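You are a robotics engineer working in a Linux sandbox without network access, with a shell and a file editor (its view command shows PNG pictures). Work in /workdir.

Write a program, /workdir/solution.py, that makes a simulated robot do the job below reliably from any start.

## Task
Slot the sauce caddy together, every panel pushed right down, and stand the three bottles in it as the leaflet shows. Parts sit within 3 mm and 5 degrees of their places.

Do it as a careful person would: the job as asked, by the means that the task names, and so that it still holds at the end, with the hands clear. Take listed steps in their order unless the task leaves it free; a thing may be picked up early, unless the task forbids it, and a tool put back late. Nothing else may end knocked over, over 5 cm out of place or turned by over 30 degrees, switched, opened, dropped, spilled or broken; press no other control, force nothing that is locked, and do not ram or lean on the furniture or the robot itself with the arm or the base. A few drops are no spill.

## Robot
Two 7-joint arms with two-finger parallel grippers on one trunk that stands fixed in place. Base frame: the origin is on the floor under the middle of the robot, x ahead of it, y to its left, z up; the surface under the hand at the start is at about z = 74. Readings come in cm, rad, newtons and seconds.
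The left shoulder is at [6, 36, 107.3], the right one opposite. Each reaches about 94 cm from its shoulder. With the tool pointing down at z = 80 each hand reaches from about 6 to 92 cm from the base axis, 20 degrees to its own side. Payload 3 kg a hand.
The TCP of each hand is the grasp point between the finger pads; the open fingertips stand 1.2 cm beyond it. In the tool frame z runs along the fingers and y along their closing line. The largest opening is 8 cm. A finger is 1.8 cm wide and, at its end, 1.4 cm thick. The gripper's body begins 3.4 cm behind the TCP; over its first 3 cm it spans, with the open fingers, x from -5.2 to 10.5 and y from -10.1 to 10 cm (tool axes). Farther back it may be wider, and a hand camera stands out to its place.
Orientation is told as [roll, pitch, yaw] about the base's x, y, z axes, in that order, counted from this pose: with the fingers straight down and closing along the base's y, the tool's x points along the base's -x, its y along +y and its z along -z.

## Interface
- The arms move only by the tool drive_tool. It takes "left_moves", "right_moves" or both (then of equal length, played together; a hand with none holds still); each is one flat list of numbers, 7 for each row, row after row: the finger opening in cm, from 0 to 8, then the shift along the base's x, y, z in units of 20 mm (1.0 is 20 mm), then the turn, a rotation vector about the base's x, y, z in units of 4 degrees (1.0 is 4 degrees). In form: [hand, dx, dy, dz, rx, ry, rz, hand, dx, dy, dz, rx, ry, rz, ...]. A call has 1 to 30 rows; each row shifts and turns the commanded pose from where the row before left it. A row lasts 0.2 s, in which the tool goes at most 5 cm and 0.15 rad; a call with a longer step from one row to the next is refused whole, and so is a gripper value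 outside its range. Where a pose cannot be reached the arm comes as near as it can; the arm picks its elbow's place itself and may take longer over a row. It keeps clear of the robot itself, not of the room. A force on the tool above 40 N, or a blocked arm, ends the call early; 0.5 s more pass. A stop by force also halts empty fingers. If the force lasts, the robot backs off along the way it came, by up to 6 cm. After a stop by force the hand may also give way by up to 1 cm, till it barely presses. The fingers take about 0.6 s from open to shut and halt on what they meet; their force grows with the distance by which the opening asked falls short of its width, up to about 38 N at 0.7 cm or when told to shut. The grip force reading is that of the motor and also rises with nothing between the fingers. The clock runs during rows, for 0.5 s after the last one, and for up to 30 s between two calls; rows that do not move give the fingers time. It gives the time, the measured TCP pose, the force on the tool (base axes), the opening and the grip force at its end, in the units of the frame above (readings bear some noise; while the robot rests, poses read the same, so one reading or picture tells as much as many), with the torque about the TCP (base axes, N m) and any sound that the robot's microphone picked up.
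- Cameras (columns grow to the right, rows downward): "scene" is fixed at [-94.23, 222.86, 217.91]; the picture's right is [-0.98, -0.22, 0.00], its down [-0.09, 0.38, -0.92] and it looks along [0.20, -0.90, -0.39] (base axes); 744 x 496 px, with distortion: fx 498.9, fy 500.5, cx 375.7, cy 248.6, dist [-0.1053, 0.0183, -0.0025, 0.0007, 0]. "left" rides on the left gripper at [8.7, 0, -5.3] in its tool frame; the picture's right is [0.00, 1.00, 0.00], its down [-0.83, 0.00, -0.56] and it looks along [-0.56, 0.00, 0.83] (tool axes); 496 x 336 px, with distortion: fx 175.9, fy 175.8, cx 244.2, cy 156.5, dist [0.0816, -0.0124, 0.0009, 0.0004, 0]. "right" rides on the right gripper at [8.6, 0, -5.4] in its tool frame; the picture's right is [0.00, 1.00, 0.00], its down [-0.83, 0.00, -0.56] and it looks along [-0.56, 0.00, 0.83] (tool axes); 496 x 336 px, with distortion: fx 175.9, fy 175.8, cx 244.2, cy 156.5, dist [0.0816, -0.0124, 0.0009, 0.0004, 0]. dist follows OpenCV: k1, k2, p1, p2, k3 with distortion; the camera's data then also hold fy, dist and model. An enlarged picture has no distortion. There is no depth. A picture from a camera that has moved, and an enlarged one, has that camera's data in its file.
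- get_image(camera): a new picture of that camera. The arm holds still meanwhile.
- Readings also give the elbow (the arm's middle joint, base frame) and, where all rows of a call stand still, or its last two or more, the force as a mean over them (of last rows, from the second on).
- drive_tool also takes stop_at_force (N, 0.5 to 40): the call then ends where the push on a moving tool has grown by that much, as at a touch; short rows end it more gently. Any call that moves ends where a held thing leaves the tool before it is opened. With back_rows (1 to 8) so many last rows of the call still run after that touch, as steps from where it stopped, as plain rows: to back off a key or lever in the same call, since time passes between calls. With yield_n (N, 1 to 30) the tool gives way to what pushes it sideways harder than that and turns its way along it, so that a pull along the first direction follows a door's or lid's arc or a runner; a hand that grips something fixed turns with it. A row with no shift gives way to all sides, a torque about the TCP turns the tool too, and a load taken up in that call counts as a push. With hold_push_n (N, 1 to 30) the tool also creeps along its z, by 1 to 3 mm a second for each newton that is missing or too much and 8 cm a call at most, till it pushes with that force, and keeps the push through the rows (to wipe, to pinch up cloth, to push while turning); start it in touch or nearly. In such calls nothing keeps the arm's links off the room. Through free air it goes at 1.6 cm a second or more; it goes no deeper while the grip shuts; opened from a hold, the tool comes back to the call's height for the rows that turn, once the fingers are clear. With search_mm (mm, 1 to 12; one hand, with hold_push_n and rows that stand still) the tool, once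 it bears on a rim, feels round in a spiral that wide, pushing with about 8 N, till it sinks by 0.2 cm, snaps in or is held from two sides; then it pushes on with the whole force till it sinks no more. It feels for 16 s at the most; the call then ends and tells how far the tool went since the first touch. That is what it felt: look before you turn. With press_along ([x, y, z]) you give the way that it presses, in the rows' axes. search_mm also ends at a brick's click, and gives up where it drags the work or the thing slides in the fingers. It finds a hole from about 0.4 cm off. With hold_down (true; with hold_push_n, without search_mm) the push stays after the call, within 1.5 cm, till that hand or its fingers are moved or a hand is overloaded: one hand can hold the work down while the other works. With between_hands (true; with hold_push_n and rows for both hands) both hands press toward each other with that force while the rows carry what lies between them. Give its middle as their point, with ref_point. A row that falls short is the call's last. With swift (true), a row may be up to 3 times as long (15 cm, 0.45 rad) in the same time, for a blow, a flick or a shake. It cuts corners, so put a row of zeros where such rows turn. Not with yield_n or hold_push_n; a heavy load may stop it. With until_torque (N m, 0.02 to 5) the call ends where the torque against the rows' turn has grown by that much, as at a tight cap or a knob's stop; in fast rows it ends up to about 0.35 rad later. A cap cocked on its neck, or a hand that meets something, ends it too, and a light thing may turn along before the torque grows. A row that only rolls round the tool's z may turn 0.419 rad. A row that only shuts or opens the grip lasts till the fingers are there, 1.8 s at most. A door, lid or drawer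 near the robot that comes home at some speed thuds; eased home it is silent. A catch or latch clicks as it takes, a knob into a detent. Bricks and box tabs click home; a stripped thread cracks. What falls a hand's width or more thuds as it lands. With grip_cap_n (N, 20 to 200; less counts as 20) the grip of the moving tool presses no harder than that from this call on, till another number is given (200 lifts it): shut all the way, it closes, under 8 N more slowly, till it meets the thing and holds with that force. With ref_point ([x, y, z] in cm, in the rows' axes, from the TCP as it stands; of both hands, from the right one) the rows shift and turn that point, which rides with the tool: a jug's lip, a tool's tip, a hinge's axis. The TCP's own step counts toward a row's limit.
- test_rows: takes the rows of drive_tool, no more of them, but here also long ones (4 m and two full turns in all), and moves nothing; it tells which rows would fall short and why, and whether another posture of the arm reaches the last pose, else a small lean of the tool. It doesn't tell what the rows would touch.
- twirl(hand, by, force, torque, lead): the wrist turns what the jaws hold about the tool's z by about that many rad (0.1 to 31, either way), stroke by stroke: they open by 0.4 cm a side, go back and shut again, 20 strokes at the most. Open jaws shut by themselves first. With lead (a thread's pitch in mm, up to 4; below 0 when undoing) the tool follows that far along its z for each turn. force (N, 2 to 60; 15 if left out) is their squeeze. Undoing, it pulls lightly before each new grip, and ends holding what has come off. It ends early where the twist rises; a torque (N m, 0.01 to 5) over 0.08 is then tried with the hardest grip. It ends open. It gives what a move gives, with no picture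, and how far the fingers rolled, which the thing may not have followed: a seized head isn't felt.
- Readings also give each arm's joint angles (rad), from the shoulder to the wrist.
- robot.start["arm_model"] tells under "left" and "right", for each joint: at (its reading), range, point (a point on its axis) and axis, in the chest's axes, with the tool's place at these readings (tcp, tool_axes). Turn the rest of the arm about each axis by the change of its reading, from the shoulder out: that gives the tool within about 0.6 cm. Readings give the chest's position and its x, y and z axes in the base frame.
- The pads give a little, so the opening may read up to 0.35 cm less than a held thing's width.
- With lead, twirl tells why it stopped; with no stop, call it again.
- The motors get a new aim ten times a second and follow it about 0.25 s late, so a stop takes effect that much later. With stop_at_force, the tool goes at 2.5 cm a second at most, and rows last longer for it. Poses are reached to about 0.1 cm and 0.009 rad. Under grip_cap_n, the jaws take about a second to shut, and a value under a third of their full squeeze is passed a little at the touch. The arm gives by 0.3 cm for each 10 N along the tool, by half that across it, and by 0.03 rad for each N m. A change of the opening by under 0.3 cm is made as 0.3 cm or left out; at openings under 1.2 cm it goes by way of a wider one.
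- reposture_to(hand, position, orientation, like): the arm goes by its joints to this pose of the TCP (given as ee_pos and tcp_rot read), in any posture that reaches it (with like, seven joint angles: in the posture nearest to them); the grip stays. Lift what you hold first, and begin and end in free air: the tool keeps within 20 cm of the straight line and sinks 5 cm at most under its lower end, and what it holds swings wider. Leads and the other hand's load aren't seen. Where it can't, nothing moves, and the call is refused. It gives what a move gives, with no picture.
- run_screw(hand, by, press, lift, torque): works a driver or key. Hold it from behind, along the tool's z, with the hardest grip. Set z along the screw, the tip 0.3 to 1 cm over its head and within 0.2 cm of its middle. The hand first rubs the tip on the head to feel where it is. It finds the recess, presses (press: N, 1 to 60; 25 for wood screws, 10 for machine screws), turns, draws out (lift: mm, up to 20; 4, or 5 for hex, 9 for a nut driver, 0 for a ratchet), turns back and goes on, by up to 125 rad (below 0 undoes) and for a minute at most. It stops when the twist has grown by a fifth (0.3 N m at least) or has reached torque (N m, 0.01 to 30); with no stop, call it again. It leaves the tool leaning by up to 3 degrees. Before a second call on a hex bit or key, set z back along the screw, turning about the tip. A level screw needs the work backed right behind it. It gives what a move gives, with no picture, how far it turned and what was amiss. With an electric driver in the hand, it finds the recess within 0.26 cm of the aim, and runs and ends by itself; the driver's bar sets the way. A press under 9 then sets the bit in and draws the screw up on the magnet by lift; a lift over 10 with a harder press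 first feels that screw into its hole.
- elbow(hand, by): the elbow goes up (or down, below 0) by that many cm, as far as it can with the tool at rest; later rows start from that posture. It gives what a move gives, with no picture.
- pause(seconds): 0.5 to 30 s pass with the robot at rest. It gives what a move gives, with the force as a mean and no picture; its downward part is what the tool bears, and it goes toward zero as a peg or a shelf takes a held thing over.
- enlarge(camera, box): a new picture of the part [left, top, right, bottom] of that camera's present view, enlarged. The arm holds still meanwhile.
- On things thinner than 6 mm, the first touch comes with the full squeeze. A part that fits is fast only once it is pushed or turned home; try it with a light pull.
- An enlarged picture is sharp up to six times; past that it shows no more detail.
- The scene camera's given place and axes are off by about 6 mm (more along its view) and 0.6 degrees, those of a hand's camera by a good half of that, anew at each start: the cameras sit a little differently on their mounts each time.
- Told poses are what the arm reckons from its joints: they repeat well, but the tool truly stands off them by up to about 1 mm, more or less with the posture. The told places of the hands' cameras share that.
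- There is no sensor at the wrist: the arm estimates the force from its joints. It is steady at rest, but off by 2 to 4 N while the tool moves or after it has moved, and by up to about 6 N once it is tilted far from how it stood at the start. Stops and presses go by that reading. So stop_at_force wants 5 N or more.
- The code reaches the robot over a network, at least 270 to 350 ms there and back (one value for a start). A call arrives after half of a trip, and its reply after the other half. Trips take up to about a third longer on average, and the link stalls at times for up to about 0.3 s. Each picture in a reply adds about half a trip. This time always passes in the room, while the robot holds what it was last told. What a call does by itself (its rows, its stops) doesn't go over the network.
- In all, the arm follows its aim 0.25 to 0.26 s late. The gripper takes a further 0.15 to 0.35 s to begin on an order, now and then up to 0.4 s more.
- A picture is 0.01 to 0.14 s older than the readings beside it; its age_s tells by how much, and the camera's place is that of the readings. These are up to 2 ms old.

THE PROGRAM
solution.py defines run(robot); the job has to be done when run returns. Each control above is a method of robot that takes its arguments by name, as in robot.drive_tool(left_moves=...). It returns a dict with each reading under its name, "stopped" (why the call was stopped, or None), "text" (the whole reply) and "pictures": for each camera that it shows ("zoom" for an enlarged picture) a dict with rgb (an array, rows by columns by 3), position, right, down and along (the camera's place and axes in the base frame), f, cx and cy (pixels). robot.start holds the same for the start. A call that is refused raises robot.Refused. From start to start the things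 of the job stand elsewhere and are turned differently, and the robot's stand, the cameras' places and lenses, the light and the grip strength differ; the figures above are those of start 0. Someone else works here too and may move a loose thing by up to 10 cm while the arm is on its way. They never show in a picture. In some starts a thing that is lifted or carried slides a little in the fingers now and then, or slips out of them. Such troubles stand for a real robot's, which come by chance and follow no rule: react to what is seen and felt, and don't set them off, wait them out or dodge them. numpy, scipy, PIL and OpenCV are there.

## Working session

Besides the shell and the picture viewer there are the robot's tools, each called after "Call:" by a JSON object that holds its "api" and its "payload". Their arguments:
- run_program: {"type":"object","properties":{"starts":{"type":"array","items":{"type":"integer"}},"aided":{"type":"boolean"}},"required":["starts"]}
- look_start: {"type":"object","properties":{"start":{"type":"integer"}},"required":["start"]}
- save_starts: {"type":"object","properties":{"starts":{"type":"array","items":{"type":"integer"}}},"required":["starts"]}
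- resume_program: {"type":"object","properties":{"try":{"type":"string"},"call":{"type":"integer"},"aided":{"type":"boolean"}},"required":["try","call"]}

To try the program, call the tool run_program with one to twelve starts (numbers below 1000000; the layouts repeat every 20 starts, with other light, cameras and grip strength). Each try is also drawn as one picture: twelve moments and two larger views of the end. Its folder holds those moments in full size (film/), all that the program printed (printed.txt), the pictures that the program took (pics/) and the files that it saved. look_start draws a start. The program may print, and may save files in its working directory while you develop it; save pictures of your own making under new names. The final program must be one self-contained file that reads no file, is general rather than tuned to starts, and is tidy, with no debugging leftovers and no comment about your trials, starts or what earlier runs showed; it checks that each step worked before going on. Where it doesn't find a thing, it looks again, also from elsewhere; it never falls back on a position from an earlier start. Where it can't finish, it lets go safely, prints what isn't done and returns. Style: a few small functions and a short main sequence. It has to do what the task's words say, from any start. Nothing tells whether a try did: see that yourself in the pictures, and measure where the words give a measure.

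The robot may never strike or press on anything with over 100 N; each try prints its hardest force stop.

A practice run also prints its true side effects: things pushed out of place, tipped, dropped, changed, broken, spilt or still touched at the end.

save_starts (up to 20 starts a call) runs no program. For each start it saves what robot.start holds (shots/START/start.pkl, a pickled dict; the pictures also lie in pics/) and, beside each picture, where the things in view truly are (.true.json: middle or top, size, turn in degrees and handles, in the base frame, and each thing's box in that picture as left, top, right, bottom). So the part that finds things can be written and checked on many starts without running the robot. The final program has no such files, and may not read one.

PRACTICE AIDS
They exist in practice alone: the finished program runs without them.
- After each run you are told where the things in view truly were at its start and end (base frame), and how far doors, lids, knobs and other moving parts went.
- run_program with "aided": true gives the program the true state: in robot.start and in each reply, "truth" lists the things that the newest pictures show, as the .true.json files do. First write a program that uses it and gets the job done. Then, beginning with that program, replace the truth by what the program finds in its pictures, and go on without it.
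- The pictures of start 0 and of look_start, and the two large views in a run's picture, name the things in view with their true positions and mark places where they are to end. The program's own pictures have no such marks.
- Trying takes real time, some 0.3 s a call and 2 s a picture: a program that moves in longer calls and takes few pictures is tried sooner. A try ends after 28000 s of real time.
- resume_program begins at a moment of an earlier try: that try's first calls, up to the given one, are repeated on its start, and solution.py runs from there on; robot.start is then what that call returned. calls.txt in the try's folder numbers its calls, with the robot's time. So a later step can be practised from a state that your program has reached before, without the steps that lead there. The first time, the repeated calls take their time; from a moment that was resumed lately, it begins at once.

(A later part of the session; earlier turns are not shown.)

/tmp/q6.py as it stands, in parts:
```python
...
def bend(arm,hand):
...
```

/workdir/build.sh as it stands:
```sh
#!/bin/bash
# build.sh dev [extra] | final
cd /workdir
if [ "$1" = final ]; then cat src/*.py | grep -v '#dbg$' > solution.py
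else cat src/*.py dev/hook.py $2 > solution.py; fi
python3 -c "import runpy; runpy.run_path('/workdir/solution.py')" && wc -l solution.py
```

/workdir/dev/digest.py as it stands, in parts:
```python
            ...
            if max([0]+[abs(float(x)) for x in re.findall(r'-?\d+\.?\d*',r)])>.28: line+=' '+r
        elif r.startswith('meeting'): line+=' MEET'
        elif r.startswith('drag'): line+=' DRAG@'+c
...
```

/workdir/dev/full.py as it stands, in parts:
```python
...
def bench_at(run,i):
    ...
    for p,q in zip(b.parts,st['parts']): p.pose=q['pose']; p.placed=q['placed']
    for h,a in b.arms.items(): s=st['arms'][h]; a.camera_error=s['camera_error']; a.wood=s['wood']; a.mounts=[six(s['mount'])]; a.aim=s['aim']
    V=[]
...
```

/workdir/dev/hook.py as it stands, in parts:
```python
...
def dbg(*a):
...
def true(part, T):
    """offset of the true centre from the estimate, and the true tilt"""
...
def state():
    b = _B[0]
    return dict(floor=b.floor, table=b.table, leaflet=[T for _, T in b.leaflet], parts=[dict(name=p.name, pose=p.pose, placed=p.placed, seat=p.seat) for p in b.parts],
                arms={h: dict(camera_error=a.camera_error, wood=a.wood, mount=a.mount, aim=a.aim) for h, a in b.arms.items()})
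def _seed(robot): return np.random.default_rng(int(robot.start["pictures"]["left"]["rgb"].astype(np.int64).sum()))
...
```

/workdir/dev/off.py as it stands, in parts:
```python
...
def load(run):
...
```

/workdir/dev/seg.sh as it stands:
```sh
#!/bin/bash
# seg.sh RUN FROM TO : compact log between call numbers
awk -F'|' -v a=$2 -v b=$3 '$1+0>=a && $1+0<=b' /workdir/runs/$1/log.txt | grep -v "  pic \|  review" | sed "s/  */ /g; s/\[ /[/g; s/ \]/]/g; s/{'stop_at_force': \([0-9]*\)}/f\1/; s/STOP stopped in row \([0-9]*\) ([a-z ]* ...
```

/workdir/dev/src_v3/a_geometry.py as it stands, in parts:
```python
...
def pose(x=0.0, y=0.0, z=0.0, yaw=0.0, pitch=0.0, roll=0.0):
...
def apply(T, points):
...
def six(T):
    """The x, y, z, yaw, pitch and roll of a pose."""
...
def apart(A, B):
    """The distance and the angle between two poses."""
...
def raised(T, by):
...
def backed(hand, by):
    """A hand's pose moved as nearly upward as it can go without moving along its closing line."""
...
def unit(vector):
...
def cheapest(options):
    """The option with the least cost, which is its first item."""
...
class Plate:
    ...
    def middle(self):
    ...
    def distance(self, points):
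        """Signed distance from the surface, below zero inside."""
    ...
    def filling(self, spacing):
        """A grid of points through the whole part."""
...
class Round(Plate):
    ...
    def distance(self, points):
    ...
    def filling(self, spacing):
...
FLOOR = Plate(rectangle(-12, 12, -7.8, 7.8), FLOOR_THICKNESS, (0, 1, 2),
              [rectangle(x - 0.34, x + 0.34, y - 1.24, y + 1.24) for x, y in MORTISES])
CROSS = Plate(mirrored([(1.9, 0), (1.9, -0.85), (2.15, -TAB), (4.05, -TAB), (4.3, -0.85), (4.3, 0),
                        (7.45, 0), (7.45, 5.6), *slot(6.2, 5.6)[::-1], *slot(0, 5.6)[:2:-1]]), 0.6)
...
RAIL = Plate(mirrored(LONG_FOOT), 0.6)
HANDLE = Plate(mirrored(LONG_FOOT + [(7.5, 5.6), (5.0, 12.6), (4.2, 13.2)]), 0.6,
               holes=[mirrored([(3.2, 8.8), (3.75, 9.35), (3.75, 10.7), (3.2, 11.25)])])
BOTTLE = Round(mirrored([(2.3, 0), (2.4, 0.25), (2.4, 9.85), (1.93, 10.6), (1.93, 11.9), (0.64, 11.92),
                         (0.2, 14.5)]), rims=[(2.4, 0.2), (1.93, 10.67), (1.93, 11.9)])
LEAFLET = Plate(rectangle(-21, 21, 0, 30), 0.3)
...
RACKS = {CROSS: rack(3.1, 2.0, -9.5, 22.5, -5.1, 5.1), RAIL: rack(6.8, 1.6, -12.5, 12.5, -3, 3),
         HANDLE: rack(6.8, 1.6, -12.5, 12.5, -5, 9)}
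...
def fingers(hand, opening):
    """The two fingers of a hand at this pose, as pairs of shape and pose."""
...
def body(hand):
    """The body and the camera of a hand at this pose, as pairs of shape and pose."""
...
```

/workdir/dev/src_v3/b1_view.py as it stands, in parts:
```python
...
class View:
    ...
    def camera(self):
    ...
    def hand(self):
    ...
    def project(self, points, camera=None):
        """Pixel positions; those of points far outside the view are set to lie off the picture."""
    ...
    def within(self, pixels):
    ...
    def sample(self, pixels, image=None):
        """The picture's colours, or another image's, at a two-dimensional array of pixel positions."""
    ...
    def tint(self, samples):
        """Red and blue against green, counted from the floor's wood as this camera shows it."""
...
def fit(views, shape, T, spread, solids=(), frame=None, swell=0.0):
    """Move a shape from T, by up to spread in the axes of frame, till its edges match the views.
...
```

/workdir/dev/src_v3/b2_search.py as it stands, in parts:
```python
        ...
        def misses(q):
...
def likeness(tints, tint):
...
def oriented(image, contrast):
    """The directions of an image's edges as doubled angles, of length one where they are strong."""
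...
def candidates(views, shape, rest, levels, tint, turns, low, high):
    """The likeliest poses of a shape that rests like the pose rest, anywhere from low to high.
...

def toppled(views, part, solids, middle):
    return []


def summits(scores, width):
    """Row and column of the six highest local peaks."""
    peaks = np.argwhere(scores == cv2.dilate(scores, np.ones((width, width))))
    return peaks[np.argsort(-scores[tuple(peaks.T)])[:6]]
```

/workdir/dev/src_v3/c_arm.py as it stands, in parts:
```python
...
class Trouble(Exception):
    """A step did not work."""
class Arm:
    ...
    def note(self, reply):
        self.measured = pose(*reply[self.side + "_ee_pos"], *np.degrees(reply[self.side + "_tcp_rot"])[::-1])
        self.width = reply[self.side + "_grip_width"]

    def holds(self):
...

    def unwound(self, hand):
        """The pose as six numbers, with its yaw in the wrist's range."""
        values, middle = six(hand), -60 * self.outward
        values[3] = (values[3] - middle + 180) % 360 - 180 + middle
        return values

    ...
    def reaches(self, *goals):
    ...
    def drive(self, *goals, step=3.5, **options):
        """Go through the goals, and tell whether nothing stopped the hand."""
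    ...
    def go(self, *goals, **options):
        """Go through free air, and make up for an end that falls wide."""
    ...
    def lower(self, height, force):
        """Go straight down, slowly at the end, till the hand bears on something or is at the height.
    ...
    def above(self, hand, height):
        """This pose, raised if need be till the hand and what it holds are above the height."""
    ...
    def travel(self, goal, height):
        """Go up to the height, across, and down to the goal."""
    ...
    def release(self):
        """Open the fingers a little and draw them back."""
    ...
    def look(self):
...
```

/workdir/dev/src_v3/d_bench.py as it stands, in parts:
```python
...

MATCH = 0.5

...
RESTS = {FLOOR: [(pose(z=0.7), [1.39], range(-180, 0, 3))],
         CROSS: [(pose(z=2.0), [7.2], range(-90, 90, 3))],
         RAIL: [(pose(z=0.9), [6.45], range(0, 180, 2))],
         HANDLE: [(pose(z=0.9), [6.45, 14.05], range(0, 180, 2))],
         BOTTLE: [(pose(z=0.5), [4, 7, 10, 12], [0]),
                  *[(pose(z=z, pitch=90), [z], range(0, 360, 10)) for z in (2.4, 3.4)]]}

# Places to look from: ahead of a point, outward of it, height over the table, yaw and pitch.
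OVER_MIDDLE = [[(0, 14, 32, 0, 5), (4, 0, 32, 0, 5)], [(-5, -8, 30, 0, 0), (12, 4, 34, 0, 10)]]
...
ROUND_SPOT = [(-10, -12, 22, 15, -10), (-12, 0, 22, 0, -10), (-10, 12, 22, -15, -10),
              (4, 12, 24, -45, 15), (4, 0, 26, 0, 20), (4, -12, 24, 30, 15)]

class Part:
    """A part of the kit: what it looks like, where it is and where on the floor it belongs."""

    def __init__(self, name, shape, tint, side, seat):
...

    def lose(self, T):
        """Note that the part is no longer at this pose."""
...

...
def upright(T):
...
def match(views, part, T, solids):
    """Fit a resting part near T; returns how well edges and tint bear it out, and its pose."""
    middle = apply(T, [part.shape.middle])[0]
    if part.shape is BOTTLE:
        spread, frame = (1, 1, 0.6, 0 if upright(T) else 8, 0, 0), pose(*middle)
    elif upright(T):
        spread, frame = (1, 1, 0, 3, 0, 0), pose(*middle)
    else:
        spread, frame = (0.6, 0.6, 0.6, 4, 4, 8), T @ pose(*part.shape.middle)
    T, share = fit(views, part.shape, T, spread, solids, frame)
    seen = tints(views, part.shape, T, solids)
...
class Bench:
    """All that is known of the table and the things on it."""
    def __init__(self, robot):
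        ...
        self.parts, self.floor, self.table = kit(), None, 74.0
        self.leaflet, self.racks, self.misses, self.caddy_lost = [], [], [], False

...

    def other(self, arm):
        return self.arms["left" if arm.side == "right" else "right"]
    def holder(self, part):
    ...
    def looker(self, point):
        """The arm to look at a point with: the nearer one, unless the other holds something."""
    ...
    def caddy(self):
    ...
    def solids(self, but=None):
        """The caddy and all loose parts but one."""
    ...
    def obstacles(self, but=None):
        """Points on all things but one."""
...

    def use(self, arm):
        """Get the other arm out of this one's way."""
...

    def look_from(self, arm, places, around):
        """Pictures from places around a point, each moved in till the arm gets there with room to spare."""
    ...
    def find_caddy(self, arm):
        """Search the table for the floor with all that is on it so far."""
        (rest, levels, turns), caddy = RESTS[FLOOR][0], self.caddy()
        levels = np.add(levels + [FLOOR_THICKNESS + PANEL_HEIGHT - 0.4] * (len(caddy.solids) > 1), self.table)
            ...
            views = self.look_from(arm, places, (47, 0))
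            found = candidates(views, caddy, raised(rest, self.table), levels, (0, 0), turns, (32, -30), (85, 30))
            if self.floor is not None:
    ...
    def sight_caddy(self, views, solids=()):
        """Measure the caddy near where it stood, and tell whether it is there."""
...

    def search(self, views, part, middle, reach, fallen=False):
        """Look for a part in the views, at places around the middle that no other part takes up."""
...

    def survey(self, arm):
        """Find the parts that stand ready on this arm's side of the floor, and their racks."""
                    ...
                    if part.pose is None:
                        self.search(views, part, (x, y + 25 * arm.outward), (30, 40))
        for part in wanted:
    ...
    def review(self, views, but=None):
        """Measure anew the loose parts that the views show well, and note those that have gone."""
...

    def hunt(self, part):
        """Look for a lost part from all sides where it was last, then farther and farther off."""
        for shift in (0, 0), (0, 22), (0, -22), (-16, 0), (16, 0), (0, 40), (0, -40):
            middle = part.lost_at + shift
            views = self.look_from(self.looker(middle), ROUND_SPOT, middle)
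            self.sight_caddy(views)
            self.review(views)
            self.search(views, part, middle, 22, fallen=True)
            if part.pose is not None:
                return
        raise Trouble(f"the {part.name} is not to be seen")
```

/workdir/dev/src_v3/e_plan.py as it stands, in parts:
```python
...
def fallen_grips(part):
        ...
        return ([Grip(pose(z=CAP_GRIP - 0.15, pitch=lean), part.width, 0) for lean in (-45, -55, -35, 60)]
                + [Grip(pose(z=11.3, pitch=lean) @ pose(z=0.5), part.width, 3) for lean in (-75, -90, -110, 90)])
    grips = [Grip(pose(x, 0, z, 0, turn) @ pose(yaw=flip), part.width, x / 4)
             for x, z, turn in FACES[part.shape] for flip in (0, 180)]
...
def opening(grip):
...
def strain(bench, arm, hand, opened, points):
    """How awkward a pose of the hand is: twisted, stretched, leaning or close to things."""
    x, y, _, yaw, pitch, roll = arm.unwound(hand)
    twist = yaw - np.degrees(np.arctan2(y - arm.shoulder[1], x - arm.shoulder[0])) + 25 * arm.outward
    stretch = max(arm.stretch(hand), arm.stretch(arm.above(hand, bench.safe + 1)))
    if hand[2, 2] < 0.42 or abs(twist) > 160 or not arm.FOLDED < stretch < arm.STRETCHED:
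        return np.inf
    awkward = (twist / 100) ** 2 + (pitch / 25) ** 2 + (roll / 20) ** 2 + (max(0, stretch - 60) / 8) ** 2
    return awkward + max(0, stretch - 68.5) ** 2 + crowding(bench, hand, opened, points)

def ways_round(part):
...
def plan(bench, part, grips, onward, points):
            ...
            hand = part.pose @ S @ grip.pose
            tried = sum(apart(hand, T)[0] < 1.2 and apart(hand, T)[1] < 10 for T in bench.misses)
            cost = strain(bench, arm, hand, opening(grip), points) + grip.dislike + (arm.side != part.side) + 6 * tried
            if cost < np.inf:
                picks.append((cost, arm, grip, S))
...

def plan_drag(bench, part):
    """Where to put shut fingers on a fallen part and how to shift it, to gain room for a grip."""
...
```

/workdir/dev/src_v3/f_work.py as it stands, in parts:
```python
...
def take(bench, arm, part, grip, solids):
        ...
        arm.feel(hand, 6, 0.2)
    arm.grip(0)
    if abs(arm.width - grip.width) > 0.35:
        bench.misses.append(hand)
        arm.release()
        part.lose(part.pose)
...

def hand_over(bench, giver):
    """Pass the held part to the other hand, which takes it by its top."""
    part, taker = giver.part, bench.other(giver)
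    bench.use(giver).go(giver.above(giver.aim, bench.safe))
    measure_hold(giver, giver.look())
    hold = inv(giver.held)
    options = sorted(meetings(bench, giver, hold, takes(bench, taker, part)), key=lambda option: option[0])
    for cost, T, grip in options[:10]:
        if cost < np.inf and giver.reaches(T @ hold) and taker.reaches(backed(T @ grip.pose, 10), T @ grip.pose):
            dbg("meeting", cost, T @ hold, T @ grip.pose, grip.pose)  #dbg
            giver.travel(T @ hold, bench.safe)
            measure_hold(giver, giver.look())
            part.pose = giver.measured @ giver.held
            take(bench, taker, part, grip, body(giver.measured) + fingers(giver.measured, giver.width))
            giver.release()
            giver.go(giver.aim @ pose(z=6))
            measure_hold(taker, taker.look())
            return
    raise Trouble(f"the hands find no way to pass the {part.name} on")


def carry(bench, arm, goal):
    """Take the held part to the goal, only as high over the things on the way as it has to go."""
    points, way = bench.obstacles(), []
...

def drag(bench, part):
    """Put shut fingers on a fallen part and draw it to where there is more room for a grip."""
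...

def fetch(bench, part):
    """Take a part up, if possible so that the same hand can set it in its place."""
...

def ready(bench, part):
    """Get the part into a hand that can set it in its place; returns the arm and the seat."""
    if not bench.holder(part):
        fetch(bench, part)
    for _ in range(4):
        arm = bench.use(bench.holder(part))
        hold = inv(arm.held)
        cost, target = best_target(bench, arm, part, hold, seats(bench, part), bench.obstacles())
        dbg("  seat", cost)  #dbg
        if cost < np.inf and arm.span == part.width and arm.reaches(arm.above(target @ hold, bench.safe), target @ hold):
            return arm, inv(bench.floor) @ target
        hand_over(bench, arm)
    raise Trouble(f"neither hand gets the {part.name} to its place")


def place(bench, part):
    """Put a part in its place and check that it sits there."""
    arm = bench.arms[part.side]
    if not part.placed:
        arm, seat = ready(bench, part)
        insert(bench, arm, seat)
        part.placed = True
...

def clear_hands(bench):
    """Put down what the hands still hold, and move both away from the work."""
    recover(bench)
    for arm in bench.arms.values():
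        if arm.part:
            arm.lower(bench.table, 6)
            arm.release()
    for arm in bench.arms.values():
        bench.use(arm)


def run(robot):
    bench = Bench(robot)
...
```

```bash
cd /workdir && dev/seg.sh 022_start48 572 584 240; echo; dev/seg.sh 022_start49 455 468 240; echo; dev/seg.sh 022_start44 98 114 240; grep -h "sim\|real" runs/022_start4*/log.txt | tail -10; ls runs/022_start48 runs/022_start48/film
```

```text
572|1122 l 9 [65.03 16.57 100.01] [0. 19.82 0.29] F [-0.5, 0.9, 1.6] w 1.19 0.0 
575|1125 l 7 [65.05 4.56 98.05] [30.08 15.01 0.] F [-1.4, 0.2, 0.9] w 1.19 0.0 
576|1125 floor [57.98 2.43 74.69 -81.55 -0. 0.] 0.73
576|1125 search mayonnaise bottle [62.19 21.49 76.85 -143.51 90. 0.] 0.71 False [0.71 0.71 0.62 0.62 0.48] [-0.06 0.03 0.05] t86
576|1125 drag 13.91 left [57.77 18.22 80.45 -90. -0. 0.] [0. 9. 0.]
577|1161 l 21 [57.77 18.35 83.52] [-89.9 -0.11 0.17] F [-2.5, -0.2, 0.2] w 0.0 19.0 
578|1164 l 14 f6 [57.81 18.3 80.44] [-89.9 -0.11 0.06] F [-0.9, -1.1, 0.2] w 0.0 18.9 TOUCH12
579|1166 l 23 {'hold_push_n': 8, 'press_along': [0, 0, -1]} [57.74 19.01 79.99] [-89.78 -0.29 0.23] F [-1.4, 0.4, -0.7] w 0.0 0.0 STOP stopped in row 3 (left hand): the force on the tool passed its limit at 40 N (the readings 
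580|1167 l 3 [57.72 19.03 83.03] [-89.9 -0.29 0.23] F [-1.4, -0.5, -0.6] w 0.0 0.1 
582|1172 l 19 [46.35 14.25 96.06] [14.9 -10.08 -0.29] F [-0.3, 1.2, -1.1] w 0.0 0.0 

457|914 r 9 [58.86 -0.7 100.14] [-0.11 20.11 -0.52] F [-0.4, 1.1, 0.1] w 0.0 31.7 
460|917 r 7 [58.86 11.29 98.11] [-30.19 15.47 -0.4] F [-0.7, 1.4, -0.6] w 0.0 31.2 
461|917 floor [58.12 6.12 74.68 -89.82 -0. 0.] 0.69
461|917 search mayonnaise bottle [78.33 -14.38 76.04 90.76 90. 0.] 0.57 False [0.57 0.49 0.42 0.35 0.34] [-23.94 5.03 6.86] t21
461|917 drag 23.0 right [77.75 -8.88 79.52 0. -25. 0.] [-7.79 -4.5 0.]
462|951 r 14 [77.84 -8.82 82.62] [-0.4 -24.81 -0.17] F [0.6, -1.3, 1.2] w 0.0 31.7 
463|953 r 14 f6 [77.84 -8.89 79.9] [-0.29 -24.69 -0.29] F [-0.7, -2.8, 1.6] w 0.0 31.8 TOUCH10
464|957 r 23 {'hold_push_n': 8, 'press_along': [0, 0, -1]} [74.11 -11.38 77.23] [-1.2 -25.9 0.8] F [1.6, -1.2, 0.5] w 0.0 31.9 STOP stopped in row 15 (right hand): the arm was blocked (forearm on something outside); the co 
465|959 r 3 [74. -11.42 80.07] [-1.09 -25.78 0.69] F [-0.2, -2.1, -0.3] w 0.0 31.6 
467|962 r 11 [60.32 0.37 95.98] [-14.78 -10.03 -0.4] F [-0.2, -0.3, 0.9] w 0.0 31.9 

99|202 r 7 [58.19 2.05 97.97] [-30.08 15.18 -0.29] F [-0.2, 0.6, 0.4] w 7.99 0.0 
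100|202 floor [54.16 -6.52 74.68 -90.59 -0. 0.] 0.75
100|202 search divider panel [53.83 -9.72 75.72 -11.14 -0.18 89.85] 0.66 False [0.66 0.46 0.36 0.36 0.33] [0.1 0.03 -0.03] t90
101|237 r 19 [35.97 -50.05 108.03] [-0.23 0. -0.11] F [-0.8, 1.9, 0.1] w 7.99 0.1 
102|237 plan divider panel left 15.87 grip [3.1 -0.92 2.25 -160. -0. -90.] pick [50.35 -11.33 76.64 -11.09 -20.18 -0.16] place [45.24 1.78 101.81 -0. -0. -45.] 31 23
103|243 l 21 [50.47 -11.44 92.9] [-11.17 -20.11 -0.11] F [0.8, 1.7, 1.2] w 7.96 0.0 
104|243 pick view [53.98 -9.77 75.61 169.09 0.8 -89.48] 0.69 true [-0.05 0.08 0.07] t90
105|246 l 5 [50.7 -11.46 80.6] [-11. -20.68 -0.4] F [0.8, 0.6, 0.0] w 7.96 0.1 
106|247 l 1 [50.45 -11.34 80.72] [-10.31 -20.8 -0.92] F [1.6, 0.3, -0.8] w 7.96 0.0 
107|247 pick view [53.93 -9.74 75.67 169.24 0.24 -89.84] 0.75 true [-0.01 0.05 0.03] t90
108|250 l 5 f8 [50.41 -11.39 77.58] [-10.49 -20.74 -0.29] F [1.2, 1.2, 0.5] w 7.96 0.2 
109|252 l 6 f6 [50.34 -11.37 76.88] [-10.49 -20.63 -0.11] F [1.3, 0.8, 0.8] w 7.96 0.0 TOUCH6
110|253 l 4 [50.36 -11.38 76.87] [-10.49 -20.68 -0.11] F [1.7, 0.4, 1.1] w 6.59 21.9 STOP stopped in row 1 (left hand): the force on the tool passed its limit at 40 N (the readings 
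111|255 l 2 [50.33 -11.34 79.9] [-10.6 -20.68 -0.11] F [0.5, 0.1, 1.3] w 0.0 17.4 
112|255 TROUBLE the divider panel slipped out of the fingers
112|255 ===== divider panel
113|257 l 4 [50.33 -11.34 79.9] [-10.6 -20.68 -0.11] F [0.6, 0.2, 1.3] w 0.0 17.2 
114|259 l 4 [50.33 -11.34 79.9] [-10.6 -20.68 -0.11] F [0.5, 0.2, 1.3] w 1.19 0.1 
334|719 real 1730 s cpu 392 s
423|680 real 1597 s cpu 332 s
632|1371 real 2695 s cpu 734 s
1309|2774 real 3730 s cpu 1173 s
250|421 real 1097 s cpu 239 s
360|664 real 1486 s cpu 259 s
553|1144 real 2206 s cpu 460 s
283|369 real 801 s cpu 170 s
662|1356 real 2497 s cpu 595 s
655|1441 real 2476 s cpu 687 s
runs/022_start48:
calls.txt
film
film.png
log.pkl
log.txt
pics
printed.txt
solution.py

runs/022_start48/film:
00_0s.png
01_45s.png
02_88s.png
03_161s.png
04_224s.png
05_282s.png
06_422s.png
07_523s.png
08_752s.png
09_1039s.png
10_1161s.png
11_1356s.png
```

```bash
cd /workdir && python3 - <<'E'
import re
s=open('src/b2_search.py').read()
old=s[s.index('def toppled('):s.index('def summits(')]
new='''def toppled(views, part, solids, middle):
    """The likeliest poses of a bottle that lies or leans any way round, near a point of the table.

    Many guesses of its middle and its axis climb toward where the views show its tint and sides.
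    """
    heights, radii = np.array([(z, 2.4) for z in np.linspace(-5.2, 3.2, 7)] + [(5.2, 1.93), (6.8, 0.5)]).T
    maps = [(view, cv2.GaussianBlur(oriented(np.log(view.image), 0.1), (0, 0), 1.5),
             likeness(view.tint(view.image), part.tint)) for view in views]

    def scores(guesses, slack):
        axes = unit(guesses[:, None, 3:])
        spines, edges, colour = guesses[:, None, :3] + axes * heights[:, None], 0, 0
        for view, directions, like in maps:
            across = unit(np.cross(axes, spines - view.camera[:3, 3])) * radii[:, None]
            for side in view.project(spines - across), view.project(spines + across):
                x, y = unit(side[:, 6] - side[:, 0]).T[..., None]
                found = view.sample(side, directions) * view.within(side)[..., None]
                edges += (found[..., 0] * (y * y - x * x) - found[..., 1] * 2 * x * y).mean(1)
                colour += view.sample((side + view.project(spines)) / 2, like)[:, :7].mean(1)
        free = distance(solids, spines[:, :7:2].reshape(-1, 3)).reshape(len(guesses), -1).min(1) > 1.2
        return (edges / len(views) + slack) * colour * free * (spines[:, :7, 2].min(1) > middle[2] + 0.5)

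    rng = np.random.default_rng(0)
    guesses = np.c_[middle + rng.uniform((-20, -20, 2), (20, 20, 13), (30000, 3)), unit(rng.normal(size=(30000, 3)))]
    guesses = guesses[np.argsort(-scores(guesses, 1))[:240]]
    for scale in np.geomspace(1.2, 0.1, 14):
        tries = guesses[:, None] + rng.normal(size=(len(guesses), 16, 6)) * scale * np.repeat((1, 0.25), 3)
        tries[:, 0], tries[:, 1] = guesses, guesses * np.repeat((1, -1), 3)
        rated = scores(tries.reshape(-1, 6), scale).reshape(len(tries), -1)
        guesses = tries[np.arange(len(tries)), rated.argmax(1)][np.argsort(-rated.max(1))[:int(0.9 * len(tries))]]
    guesses = [g for i, g in enumerate(guesses) if not i or norm(guesses[:i] - g, axis=1).min() > 0.8][:4]
    return [pose(*g[:3], *np.degrees([np.arctan2(g[4], g[3]), np.arccos(unit(g[3:])[2])]) + (0, flip)) @ pose(z=-6 + shift)
            for g in guesses for flip, shift in ((0, 0), (180, 2))]


'''
open('src/b2_search.py','w').write(s.replace(old,new))
s=open('src/d_bench.py').read()
old=s[s.index('    if part.shape is BOTTLE:\n        spread, frame'):s.index('    T, share = fit(views, part.shape, T, spread, solids, frame)')]
new='''    if upright(T):
        spread, frame = (1, 1, 0.6 * (part.shape is BOTTLE), 3, 0, 0), pose(*middle)
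    else:
        spread, frame = (0.6, 0.6, 0.8, 4, 4, 8), T @ pose(*part.shape.middle)
'''
open('src/d_bench.py','w').write(s.replace(old,new))
E
cat > dev/t_topple.py <<'E'
exec(open('/workdir/dev/full.py').read())
# all bottle hunts in the logs
for f in sorted(sum([glob.glob('/workdir/runs/%s*/log.txt'%p) for p in sys.argv[1:]],[])):
    run=f.split('/')[-2]; last=None; seen=set(); started=False; cases=[]
    for l in open(f):
        if '=====' in l: started=True
        m=re.search(r'  pic (\d+)',l)
        if m: last=int(m[1])
        m=re.search(r'search (\w+ bottle)',l)
        if m and started: cases.append((last,m[1]))
    for last,name in cases:
        b,V=bench_at(run,last); views=V[last-5:last+1]; part=[p for p in b.parts if p.name==name][0]; part.pose=None
        t=[t for v in views for t in v.p['truth'] if t['name']==name]
        if not t: continue
        t=t[-1]; key=(name,tuple(np.round(t['centre'])))
        mid=np.mean([v.hand[:2,3] for v in views],0)+(3.3,0)
        if key in seen or np.abs(mid-t['centre'][:2]).max()>20: continue
        seen.add(key); t0=time.time(); solids=b.solids()
        F=toppled(views,part,solids+b.leaflet,np.r_[mid,b.table]); t1=time.time()
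        M=[match(views,part,T,solids) for T in F]
        e=lambda T:norm(apply(T,[(0,0,7.25)])[0]-t['centre'])
        print(run,last,name[:4],np.array(t['centre']).round(),t['tilt'],' '.join('%.1f>%.1f(%.2f)'%(e(T),e(m[1]),m[0]) for T,m in zip(F,M)),'%.0fs %.0fs'%(t1-t0,time.time()-t1),flush=True)
E
python3 dev/t_topple.py 022 021
```

```text
021_start14 116 must [70. 51. 76.] 90 0.3>0.3(0.77) 4.2>3.9(0.56) 1s 1s
021_start15 103 ketc [59.  1. 83.] 0 3.0>2.6(0.55) 1.5>1.3(0.56) 2.4>1.2(0.58) 2.1>2.6(0.55) 0.7>0.0(0.79) 3.8>3.5(0.59) 3.4>2.8(0.39) 1.2>2.1(0.43) 1s 4s
021_start6 102 ketc [60. 15. 77.] 90 0.2>0.1(0.82) 4.4>4.1(0.60) 0.3>0.1(0.82) 4.3>4.0(0.58) 1s 2s
021_start6 135 ketc [71. 15. 82.] 0 0.4>0.2(0.82) 4.1>4.5(0.68) 0.8>0.2(0.83) 5.2>4.5(0.69) 1s 2s
022_start42 132 ketc [54. 28. 77.] 90 0.5>0.2(0.76) 4.1>3.8(0.59) 1s 1s
022_start43 95 ketc [63.  1. 84.] 69 0.6>0.4(0.77) 4.0>3.8(0.55) 1s 1s
022_start46 100 ketc [72.  6. 81.] 0 0.7>0.1(0.83) 3.8>3.1(0.66) 3.6>3.1(0.65) 0.9>0.1(0.83) 1s 2s
022_start46 121 mayo [55. 11. 77.] 88 0.4>0.2(0.76) 4.2>4.0(0.59) 4.2>4.0(0.58) 0.3>0.2(0.76) 4.2>4.0(0.58) 0.3>0.2(0.76) 2.1>1.2(0.56) 2.4>2.7(0.51) 1s 5s
022_start48 114 must [68. 46. 82.] 0 0.5>0.2(0.82) 4.0>3.2(0.61) 0.7>0.2(0.81) 5.2>4.4(0.63) 1s 3s
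022_start48 123 must [67. 41. 82.] 0 0.4>0.2(0.80) 4.1>3.2(0.60) 1s 1s
022_start48 138 mayo [56. 17. 77.] 86 1.0>0.0(0.77) 4.1>4.0(0.61) 1.9>0.7(0.54) 3.2>3.9(0.52) 3.9>3.9(0.59) 1.4>0.0(0.76) 2.5>1.8(0.42) 5.3>4.2(0.39) 1s 5s
022_start48 144 mayo [56. 18. 76.] 90 0.2>0.0(0.82) 4.4>4.0(0.63) 1.2>1.2(0.61) 3.3>4.0(0.64) 4.7>4.0(0.62) 0.4>0.0(0.82) 1.6>0.2(0.78) 5.9>5.0(0.50) 1s 5s
022_start48 150 mayo [47. 18. 76.] 90 0.2>0.1(0.85) 4.5>4.0(0.65) 4.3>4.0(0.65) 0.2>0.1(0.85) 2.7>3.9(0.58) 2.2>1.1(0.50) 5.0>4.0(0.64) 0.6>0.1(0.85) 1s 5s
022_start49 96 must [59. 26. 82.] 0 0.5>0.2(0.76) 4.0>3.1(0.61) 1s 1s
022_start49 111 mayo [54. -2. 83.] 21 0.2>0.2(0.78) 4.6>3.5(0.69) 2.1>1.2(0.60) 2.4>3.3(0.68) 22.2>23.1(0.27) 25.9>26.6(0.34) 19.9>20.5(0.28) 17.0>17.3(0.24) 1s 4s
```

```bash
cd /workdir && python3 - <<'E'
def sub(f,old,new,cnt=1):
    s=open(f).read(); assert s.count(old)>=1,(f,old[:60]); open(f,'w').write(s.replace(old,new,cnt))
def between(f,a,b,new):
    s=open(f).read(); i=s.index(a); j=s.index(b,i) if b else len(s); open(f,'w').write(s[:i]+new+s[j:])

# ---- search
between('src/b2_search.py',"    guesses = [g for i, g in enumerate(guesses)","def summits(",'''    guesses = [g for i, g in enumerate(guesses) if not i or norm(guesses[:i] - g, axis=1).min() > 0.8][:6]
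    angles = [np.degrees([np.arctan2(y, x), np.arccos(z)]) for x, y, z in unit(np.array(guesses)[:, 3:])]
    return [pose(*g[:3], yaw, tilt * (tilt > 7)) @ pose(z=-6) for g, (yaw, tilt) in zip(guesses, angles)]


''')

# ---- arm
f='src/c_arm.py'
sub(f,'''        self.width = reply[self.side + "_grip_width"]
''','''        self.width, self.joints = reply[self.side + "_grip_width"], reply[self.side + "_joint angles"]
''')
sub(f,'''    def unwound(self, hand):''','''    def bend(self, hand):
        """How far the wrist is bent down from the forearm's line for this pose, with the elbow up."""
        up = hand[:3, 2]
        flange = hand[:3, 3] + 20.7 * up - self.shoulder
        out = unit(flange * (1, 1, 0))
        wrist = flange - 8.8 * unit(np.cross(np.cross((0, 0, 1), out), up))
        inner = np.arccos(np.clip((wrist @ wrist + 39.3 ** 2 - 32.7 ** 2) / (2 * 39.3 * norm(wrist)), -1, 1))
        return np.degrees(np.arctan2(up[2], -up @ out) + np.arcsin(unit(wrist)[2]) - inner) - 12

    def wound_up(self):
        return abs(self.joints[2]) > 0.9

    def unwind(self):
        """Bring the elbow back to the top, with the hand staying where it is."""
        x, y, z, *angles = six(self.aim)
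        try:
            self.note(self.robot.reposture_to(hand=self.side, position=[x, y, z], like=[0, -0.5, 0, 2.4, 0, 1, 0],
                                              orientation=np.radians(angles[::-1]).tolist()))
        except self.robot.Refused as refusal:
            print(f"The {self.side} arm keeps its posture: {refusal}")
        self.aim = self.measured

    def unwound(self, hand):''')
s=open(f).read().replace('unwound(','values('); s=s.replace('''        values, middle = six(hand), -60 * self.outward
        values[3] = (values[3] - middle + 180) % 360 - 180 + middle
        return values''','''        values, middle = six(hand), -60 * self.outward
        values[3] = (values[3] - middle + 180) % 360 - 180 + middle
        return values'''); open(f,'w').write(s)

# ---- bench
f='src/d_bench.py'
between(f,"MATCH = 0.5","# Places to look from",'''MATCH, SURE_MATCH = 0.5, 0.62

# How each shape stands: its height over the table, the heights of its telling sections, and the turns to try.
STANDS = {FLOOR: (0.7, [1.39], range(-180, 0, 3)),
          CROSS: (2.0, [7.2], range(-90, 90, 3)),
          RAIL: (0.9, [6.45], range(0, 180, 2)),
          HANDLE: (0.9, [6.45, 14.05], range(0, 180, 2)),
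          BOTTLE: (0.7, [4, 7, 10, 12], [0])}

''')
sub(f,'''self.leaflet, self.racks, self.misses, self.caddy_lost''','''self.leaflet, self.racks, self.tried, self.caddy_lost''')
between(f,"    def use(self, arm):","    def look_from(",'''    def park(self, arm):
        """Take an arm to its own side, and unwind it there if need be."""
        parked = pose(44, 50 * arm.outward, self.table + 34)
        if apart(arm.aim, parked)[0] > 1:
            arm.travel(parked, self.safe)
        if arm.wound_up():
            arm.unwind()

    def use(self, arm):
        """Get the other arm out of this one's way, and this one ready to move."""
        self.park(self.other(arm))
        if arm.wound_up() and not arm.part:
            self.park(arm)
        return arm

''')
sub(f,'''        (rest, levels, turns), caddy = RESTS[FLOOR][0], self.caddy()''','''        (height, levels, turns), caddy = STANDS[FLOOR], self.caddy()''')
sub(f,'''raised(rest, self.table), levels, (0, 0), turns''','''pose(z=self.table + height), levels, (0, 0), turns''')
between(f,"    def search(self, views","    def survey(",'''    def standing(self, views, part, middle, reach):
        """The likeliest poses of a part that stands upright within reach of the middle."""
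        height, levels, turns = STANDS[part.shape]
        return candidates(views, part.shape, pose(z=self.table + height), np.add(levels, self.table), part.tint,
                          turns, np.subtract(middle, reach), np.add(middle, reach))

    def identify(self, views, part, guesses, least):
        """Take the guess that the views bear out best, if it is in a place that no other part takes up."""
        seat, solids = self.floor @ part.seat, self.solids()
        found = sorted((match(views, part, T, solids) for T in guesses), key=lambda f: -f[0])
        others, core = [(shape, raised(T, -0.7)) for shape, T in solids], 0.7 * part.points + 0.3 * part.shape.middle
        for share, T in found:
            offset = min(np.abs(apply(T @ S, part.points) - apply(seat, part.points)).max() for S in part.symmetries)
            seated = offset < 0.6 + part.short
            if share > least and (seated or np.mean(distance(others, apply(T, core)) < 0.5) < 0.2):
                dbg("search", part.name, T, share, seated, np.array([f[0] for f in found[:5]]), true(part, T))  #dbg
                part.pose, part.placed = T, seated and part.shape is not BOTTLE
                return
        dbg("search", part.name, "NOT FOUND", np.array([f[0] for f in found[:5]]))  #dbg

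''')
sub(f,'''                        self.search(views, part, (x, y + 25 * arm.outward), (30, 40))''','''                        guesses = self.standing(views, part, (x, y + 25 * arm.outward), (30, 40))
                        self.identify(views, part, guesses, MATCH)''')
between(f,"    def hunt(self, part):",None,'''    def hunt(self, part):
        """Look for a lost part from all sides where it was last, then farther and farther off."""
        for *shift, least in HUNT:
            middle = part.lost_at + shift
            views = self.look_from(self.looker(middle), ROUND_SPOT, middle)
            self.sight_caddy(views)
            self.review(views)
            fallen = toppled if part.shape is BOTTLE else tumbled
            guesses = fallen(views, part, self.solids() + self.leaflet, np.r_[middle, self.table])
            guesses += self.standing(views, part, middle, 22) + [raised(self.floor @ part.seat, by) for by in (0, 1)]
            self.identify(views, part, guesses, least)
            if part.pose is not None:
                return
        raise Trouble(f"the {part.name} is not to be seen")


''')
sub(f,'''

class Part:''','''
# Where to look for a lost part, counted from where it was last, and how well it has to match there.
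HUNT = [(0, 0, SURE_MATCH), (0, 18, SURE_MATCH), (0, -18, SURE_MATCH), (-14, 0, SURE_MATCH), (14, 0, SURE_MATCH),
        (0, 0, MATCH), (0, 38, MATCH), (0, -38, MATCH)]


class Part:''')

# ---- plan
f='src/e_plan.py'
sub(f,"arm.unwound(hand)","arm.values(hand)")
sub(f,'''    if hand[2, 2] < 0.42 or abs(twist) > 160 or not arm.FOLDED < stretch < arm.STRETCHED:
        return np.inf
''','''    if hand[2, 2] < 0.42 or abs(twist) > 160 or not arm.FOLDED < stretch < arm.STRETCHED or arm.bend(hand) < -12:
        return np.inf
''')
sub(f,'''    return awkward + max(0, stretch - 68.5) ** 2 + crowding(bench, hand, opened, points)''','''    near_limits = max(0, stretch - 68.5) ** 2 + (max(0, 10 - arm.bend(hand)) / 8) ** 2
    return awkward + near_limits + crowding(bench, hand, opened, points)''')
sub(f,'''            tried = sum(apart(hand, T)[0] < 1.2 and apart(hand, T)[1] < 10 for T in bench.misses)
            cost = strain(bench, arm, hand, opening(grip), points) + grip.dislike + (arm.side != part.side) + 6 * tried
''','''            tried = sum(norm((hand - T)[:3, 3]) < 1.2 and apart(hand, T)[1] < 10 for T in bench.tried)
            dislike = grip.dislike + (arm.side != part.side) + 6 * max(0, tried - upright(part.pose))
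            cost = dislike + strain(bench, arm, hand, opening(grip), points)
''')
sub(f,'''                + [Grip(pose(z=11.3, pitch=lean) @ pose(z=0.5), part.width, 3) for lean in (-75, -90, -110, 90)])''','''                + [Grip(pose(z=11.3, pitch=lean) @ pose(z=0.5), part.width, 3) for lean in (-75, -90, -110, 90)]
                + [Grip(pose(z=z, pitch=lean) @ pose(z=0.5), 4.8, 2) for z in (2, 5) for lean in (-90, 90)])''')
between(f,"def plan_drag(",None,'''def drag_shifts(bench, part):
    """The shifts over the table that are open to a fallen part, with a cost for the room it has after."""
    points, fixed = bench.obstacles(part), bench.solids(part) + bench.racks + bench.leaflet
    tall, own = cKDTree(points[points[:, 2] > bench.table + 4]), apply(part.pose, part.points)
    hands = [(part.pose @ S @ grip.pose, opening(grip)) for grip in fallen_grips(part) for S in ways_round(part)]
    hands = [(T, opened) for T, opened in hands if T[2, 2] > 0.9][::3]
    for turn, length in itertools.product(np.radians(range(0, 360, 30)), (2.5, 5, 9)):
        way = np.array([np.cos(turn), np.sin(turn), 0])
        swept = np.vstack([own + by * (way + (0, 0, 0.15)) for by in np.arange(1, length + 1)])
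        shift = length * way
        if distance(fixed, swept).min() > -0.2 and (own + shift)[:, 0].mean() > bench.near_edge() + 3:
            ease = min([40] + [crowding(bench, pose(*shift) @ T, opened, points) for T, opened in hands])
            yield ease + length / 3 - 3 * np.minimum(tall.query(own + shift)[0], 10).mean(), shift


def plan_drag(bench, part):
    """An arm, where to put its shut fingers on a fallen part, and how to shift that; or None."""
    points, with_part, options = bench.obstacles(part), bench.obstacles(), []
    for cost, shift in sorted(drag_shifts(bench, part), key=lambda option: option[0])[:8]:
        for x in (0, -3, 3):
            if part.shape is BOTTLE:  # behind its crest, as it rolls
                across = unit(np.cross(part.pose[:3, 2], (0, 0, 1)))
                spot = apply(part.pose, [(0, 0, 5.5 + x)])[0] + (0, 0, 2.4) - across * (across @ unit(shift))
            else:
                spot = apply(part.pose, [(1.6 * x, 0, 1.9)])[0] + (0, 0, 0.3)
            for arm, turn, lean in itertools.product(bench.arms.values(), range(0, 360, 45), (0, -25, 25)):
                hand = pose(*spot, turn, lean) @ pose(z=1.2)
                more = (strain(bench, arm, raised(hand, 1.5), 0, with_part)
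                        + strain(bench, arm, pose(*shift) @ raised(hand, 0.5), 0, points))
                options.append((cost + abs(x) + more, (arm, hand, shift)))
    return cheapest(option for option in options if option[0] < np.inf)[1]


''')
sub('src/d_bench.py','''    def other(self, arm):''','''    def near_edge(self):
        """The least x at which the table is known to be there."""
        return min(apply(T, shape.filling(5))[:, 0].min() for shape, T in self.racks + [(FLOOR, self.floor)])

    def other(self, arm):''')

# ---- work
f='src/f_work.py'
sub(f,'''    arm.grip(0)
    if abs(arm.width - grip.width) > 0.35:
        bench.misses.append(hand)
''','''    arm.grip(0)
    bench.tried.append(hand)
    if abs(arm.width - grip.width) > 0.35:
''')
between(f,"def hand_over(","def carry(",'''def hand_over(bench, giver):
    """Pass the held part to the other hand, which takes it by its top; tell whether there was a way."""
    part, taker = giver.part, bench.other(giver)
    bench.use(giver).go(giver.above(giver.aim, bench.safe))
    measure_hold(giver, giver.look())
    hold = inv(giver.held)
    options = sorted(meetings(bench, giver, hold, takes(bench, taker, part)), key=lambda option: option[0])
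    for cost, T, grip in options[:12]:
        if cost < np.inf and giver.reaches(T @ hold):
            giver.travel(T @ hold, bench.safe)
            if taker.reaches(backed(T @ grip.pose, 10), T @ grip.pose):
                dbg("meeting", cost, T @ hold, T @ grip.pose, grip.pose)  #dbg
                measure_hold(giver, giver.look())
                part.pose = giver.measured @ giver.held
                take(bench, taker, part, grip, body(giver.measured) + fingers(giver.measured, giver.width))
                giver.release()
                giver.go(giver.aim @ pose(z=6))
                measure_hold(taker, taker.look())
                return True
    return False


''')
between(f,"def drag(","def fetch(",'''def put_aside(bench, arm):
    """Lay the held part down on the clearest spot of the table that the hand gets to."""
    part, things = arm.part, cKDTree(bench.obstacles()[:, :2])
    own = apply(arm.aim @ arm.held, part.points)[:, :2]
    spots = itertools.product(bench.near_edge() + np.arange(6, 32, 2), arm.outward * np.arange(-10, 50, 2))
    for shift in sorted((spot - own.mean(0) for spot in spots), key=lambda by: -things.query(own + by)[0].min())[:40]:
        down = arm.above(pose(*shift, -50) @ arm.aim, bench.table)
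        if bench.use(arm).reaches(arm.above(down, bench.safe), down):
            dbg("put aside", down)  #dbg
            arm.travel(raised(down, 4), bench.safe)
            break
    arm.lower(arm.above(raised(arm.aim, -50), bench.table - 0.5)[2, 3], 6)
    part.lose(arm.measured @ arm.held)
    arm.release()


def drag(bench, part):
    """Put shut fingers on a fallen part and draw it to where there is more room for a grip."""
    way = plan_drag(bench, part)
    if not way:
        raise Trouble(f"no grip on the {part.name} leaves the hand room")
    arm, hand, shift = way
    dbg("drag", arm.side, hand, shift)  #dbg
    arm.opening = 0
    bench.use(arm).travel(raised(hand, 3), bench.safe)
    arm.lower(hand[2, 3] - 1, 6)
    count = round(norm(shift) / 1.5)
    for _ in range(count):
        on_top = arm.measured[2, 3] > hand[2, 3] - 0.9
        push = dict(hold_push_n=8, press_along=[0, 0, -1]) if on_top else dict(stop_at_force=15)
        if not arm.drive(pose(*shift / count) @ arm.aim, step=0.4, **push):
            break
        arm.aim = raised(arm.aim, arm.measured[2, 3] - arm.aim[2, 3])
    arm.go(raised(arm.aim, 3), step=1)
    part.lose(pose(*shift) @ part.pose)
    bench.hunt(part)


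''')
between(f,"def ready(","def place(",'''def ready(bench, part):
    """Get the part into a hand that can set it in its place; returns the arm and the seat."""
    if not bench.holder(part):
        fetch(bench, part)
    for _ in range(5):
        arm = bench.use(bench.holder(part))
        hold = inv(arm.held)
        cost, target = best_target(bench, arm, part, hold, seats(bench, part), bench.obstacles())
        dbg("  seat", cost)  #dbg
        suits = cost < np.inf and arm.span == part.width
        if suits and arm.reaches(arm.above(target @ hold, bench.safe), target @ hold):
            return arm, inv(bench.floor) @ target
        if arm.wound_up():
            bench.park(arm)
        elif not hand_over(bench, arm):
            break
    put_aside(bench, bench.holder(part))
    raise Trouble(f"neither hand gets the {part.name} to its place as it is held")


''')
between(f,"def clear_hands(","def run(",'''def clear_hands(bench):
    """Put down what the hands still hold, and move both away from the work."""
    recover(bench)
    for arm in bench.arms.values():
        if arm.part:
            put_aside(bench, arm)
    for arm in bench.arms.values():
        bench.park(arm)


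''')
# hook: log racks, reposture
sub('dev/hook.py','leaflet=[T for _, T in b.leaflet], parts=[dict(name=p.name, pose=p.pose,','leaflet=[T for _, T in b.leaflet], racks=[(list(RACKS.values()).index(r), T) for r, T in b.racks], parts=[dict(name=p.name, stood=p.stood, done=p.done, lost_at=p.lost_at, pose=p.pose,')
sub('dev/hook.py','mount=a.mount, aim=a.aim)','mount=a.mount, aim=a.aim, opening=a.opening, held=a.held, span=a.span, part=a.part and b.parts.index(a.part) + 1)')
sub('dev/full.py',"    for h,a in b.arms.items(): s=","    b.racks=[(list(RACKS.values())[i],T) for i,T in st.get('racks',[])]\n    for p,q in zip(b.parts,st['parts']): p.stood=q.get('stood')\n    for h,a in b.arms.items(): s=")
sub('dev/digest.py',"        elif r.startswith('meeting')","        elif r.startswith('repos'): line+=' UNW'\n        elif r.startswith('put aside'): line+=' ASIDE@'+c\n        elif r.startswith('meeting')")
open('dev/mkresume.py','w').write('''# mkresume.py RUN PICINDEX [nparts] -> dev/x_resume.py : restores what was known at that picture
import sys,pickle,base64
L=pickle.load(open('/workdir/runs/'+sys.argv[1]+'/log.pkl','rb')); i=int(sys.argv[2]); print(L[i]['tag'],L[i]['st']['clock'])
blob=base64.b64encode(pickle.dumps(L[i]['state'])).decode()
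open('/workdir/dev/x_resume.py','w').write(\'\'\'
import base64
_S1 = _pk.loads(base64.b64decode("%s"))
def _run(robot):
    b = Bench(robot); st = _S1; b.floor = st["floor"]; b.table = st["table"]; b.leaflet = [(LEAFLET, T) for T in st["leaflet"]]
    b.racks = [(list(RACKS.values())[i], T) for i, T in st["racks"]]
    for p, q in zip(b.parts, st["parts"]): p.pose, p.placed, p.done, p.stood, p.lost_at = q["pose"], q["placed"], q["done"], q["stood"], q["lost_at"]
    for h, a in b.arms.items():
        s = st["arms"][h]; a.camera_error = s["camera_error"]; a.wood = s["wood"]; a.mounts = [six(s["mount"])] * 9
        a.opening, a.held, a.span, a.part = s["opening"], s["held"], s["span"], s["part"] and b.parts[s["part"] - 1]
    goal = sum(p.done for p in b.parts) + %d
    global next_part
    _np = next_part
    def next_part(b): return _np(b) if sum(p.done for p in b.parts) < goal else None
    assemble(b)
\'\'\'%(blob,int(sys.argv[3]) if len(sys.argv)>3 else 1))
''')
E
grep -n "RESTS\|misses\|\.search(" src/*.py; ./build.sh dev dev/x_drop.py; python3 dev/t_topple.py 022_start49 022_start43 2>&1 | tail -5; grep -il "hardest" runs/022_start48/* 
```

```text
src/b2_search.py:9:        def misses(q):
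src/b2_search.py:15:        values = least_squares(misses, values, loss="cauchy", f_scale=0.5).x
1654 solution.py
022_start43 95 ketc [63.  1. 84.] 69 0.6>0.4(0.77) 1s 1s
022_start49 96 must [59. 26. 82.] 0 0.5>0.2(0.76) 1s 1s
022_start49 111 mayo [54. -2. 83.] 21 0.2>0.2(0.78) 2.1>1.2(0.60) 22.2>23.1(0.27) 19.9>20.5(0.28) 21.2>21.9(0.29) 20.8>21.4(0.29) 1s 3s
runs/022_start48/log.pklgrep: runs/022_start48/film: Is a directory
grep: runs/022_start48/pics: Is a directory
```

```bash
cd /workdir && sed -i 's/^        if arm.wound_up():\n            bench.park(arm)/X/' src/f_work.py && python3 - <<'E'
s=open('src/f_work.py').read()
s=s.replace("        if arm.wound_up():\n            bench.park(arm)","        if suits and arm.wound_up():\n            bench.park(arm)")
open('src/f_work.py','w').write(s)
E
./build.sh dev dev/x_drop.py; python3 -m pyflakes solution.py 2>/dev/null | head
```

```text
1654 solution.py
```

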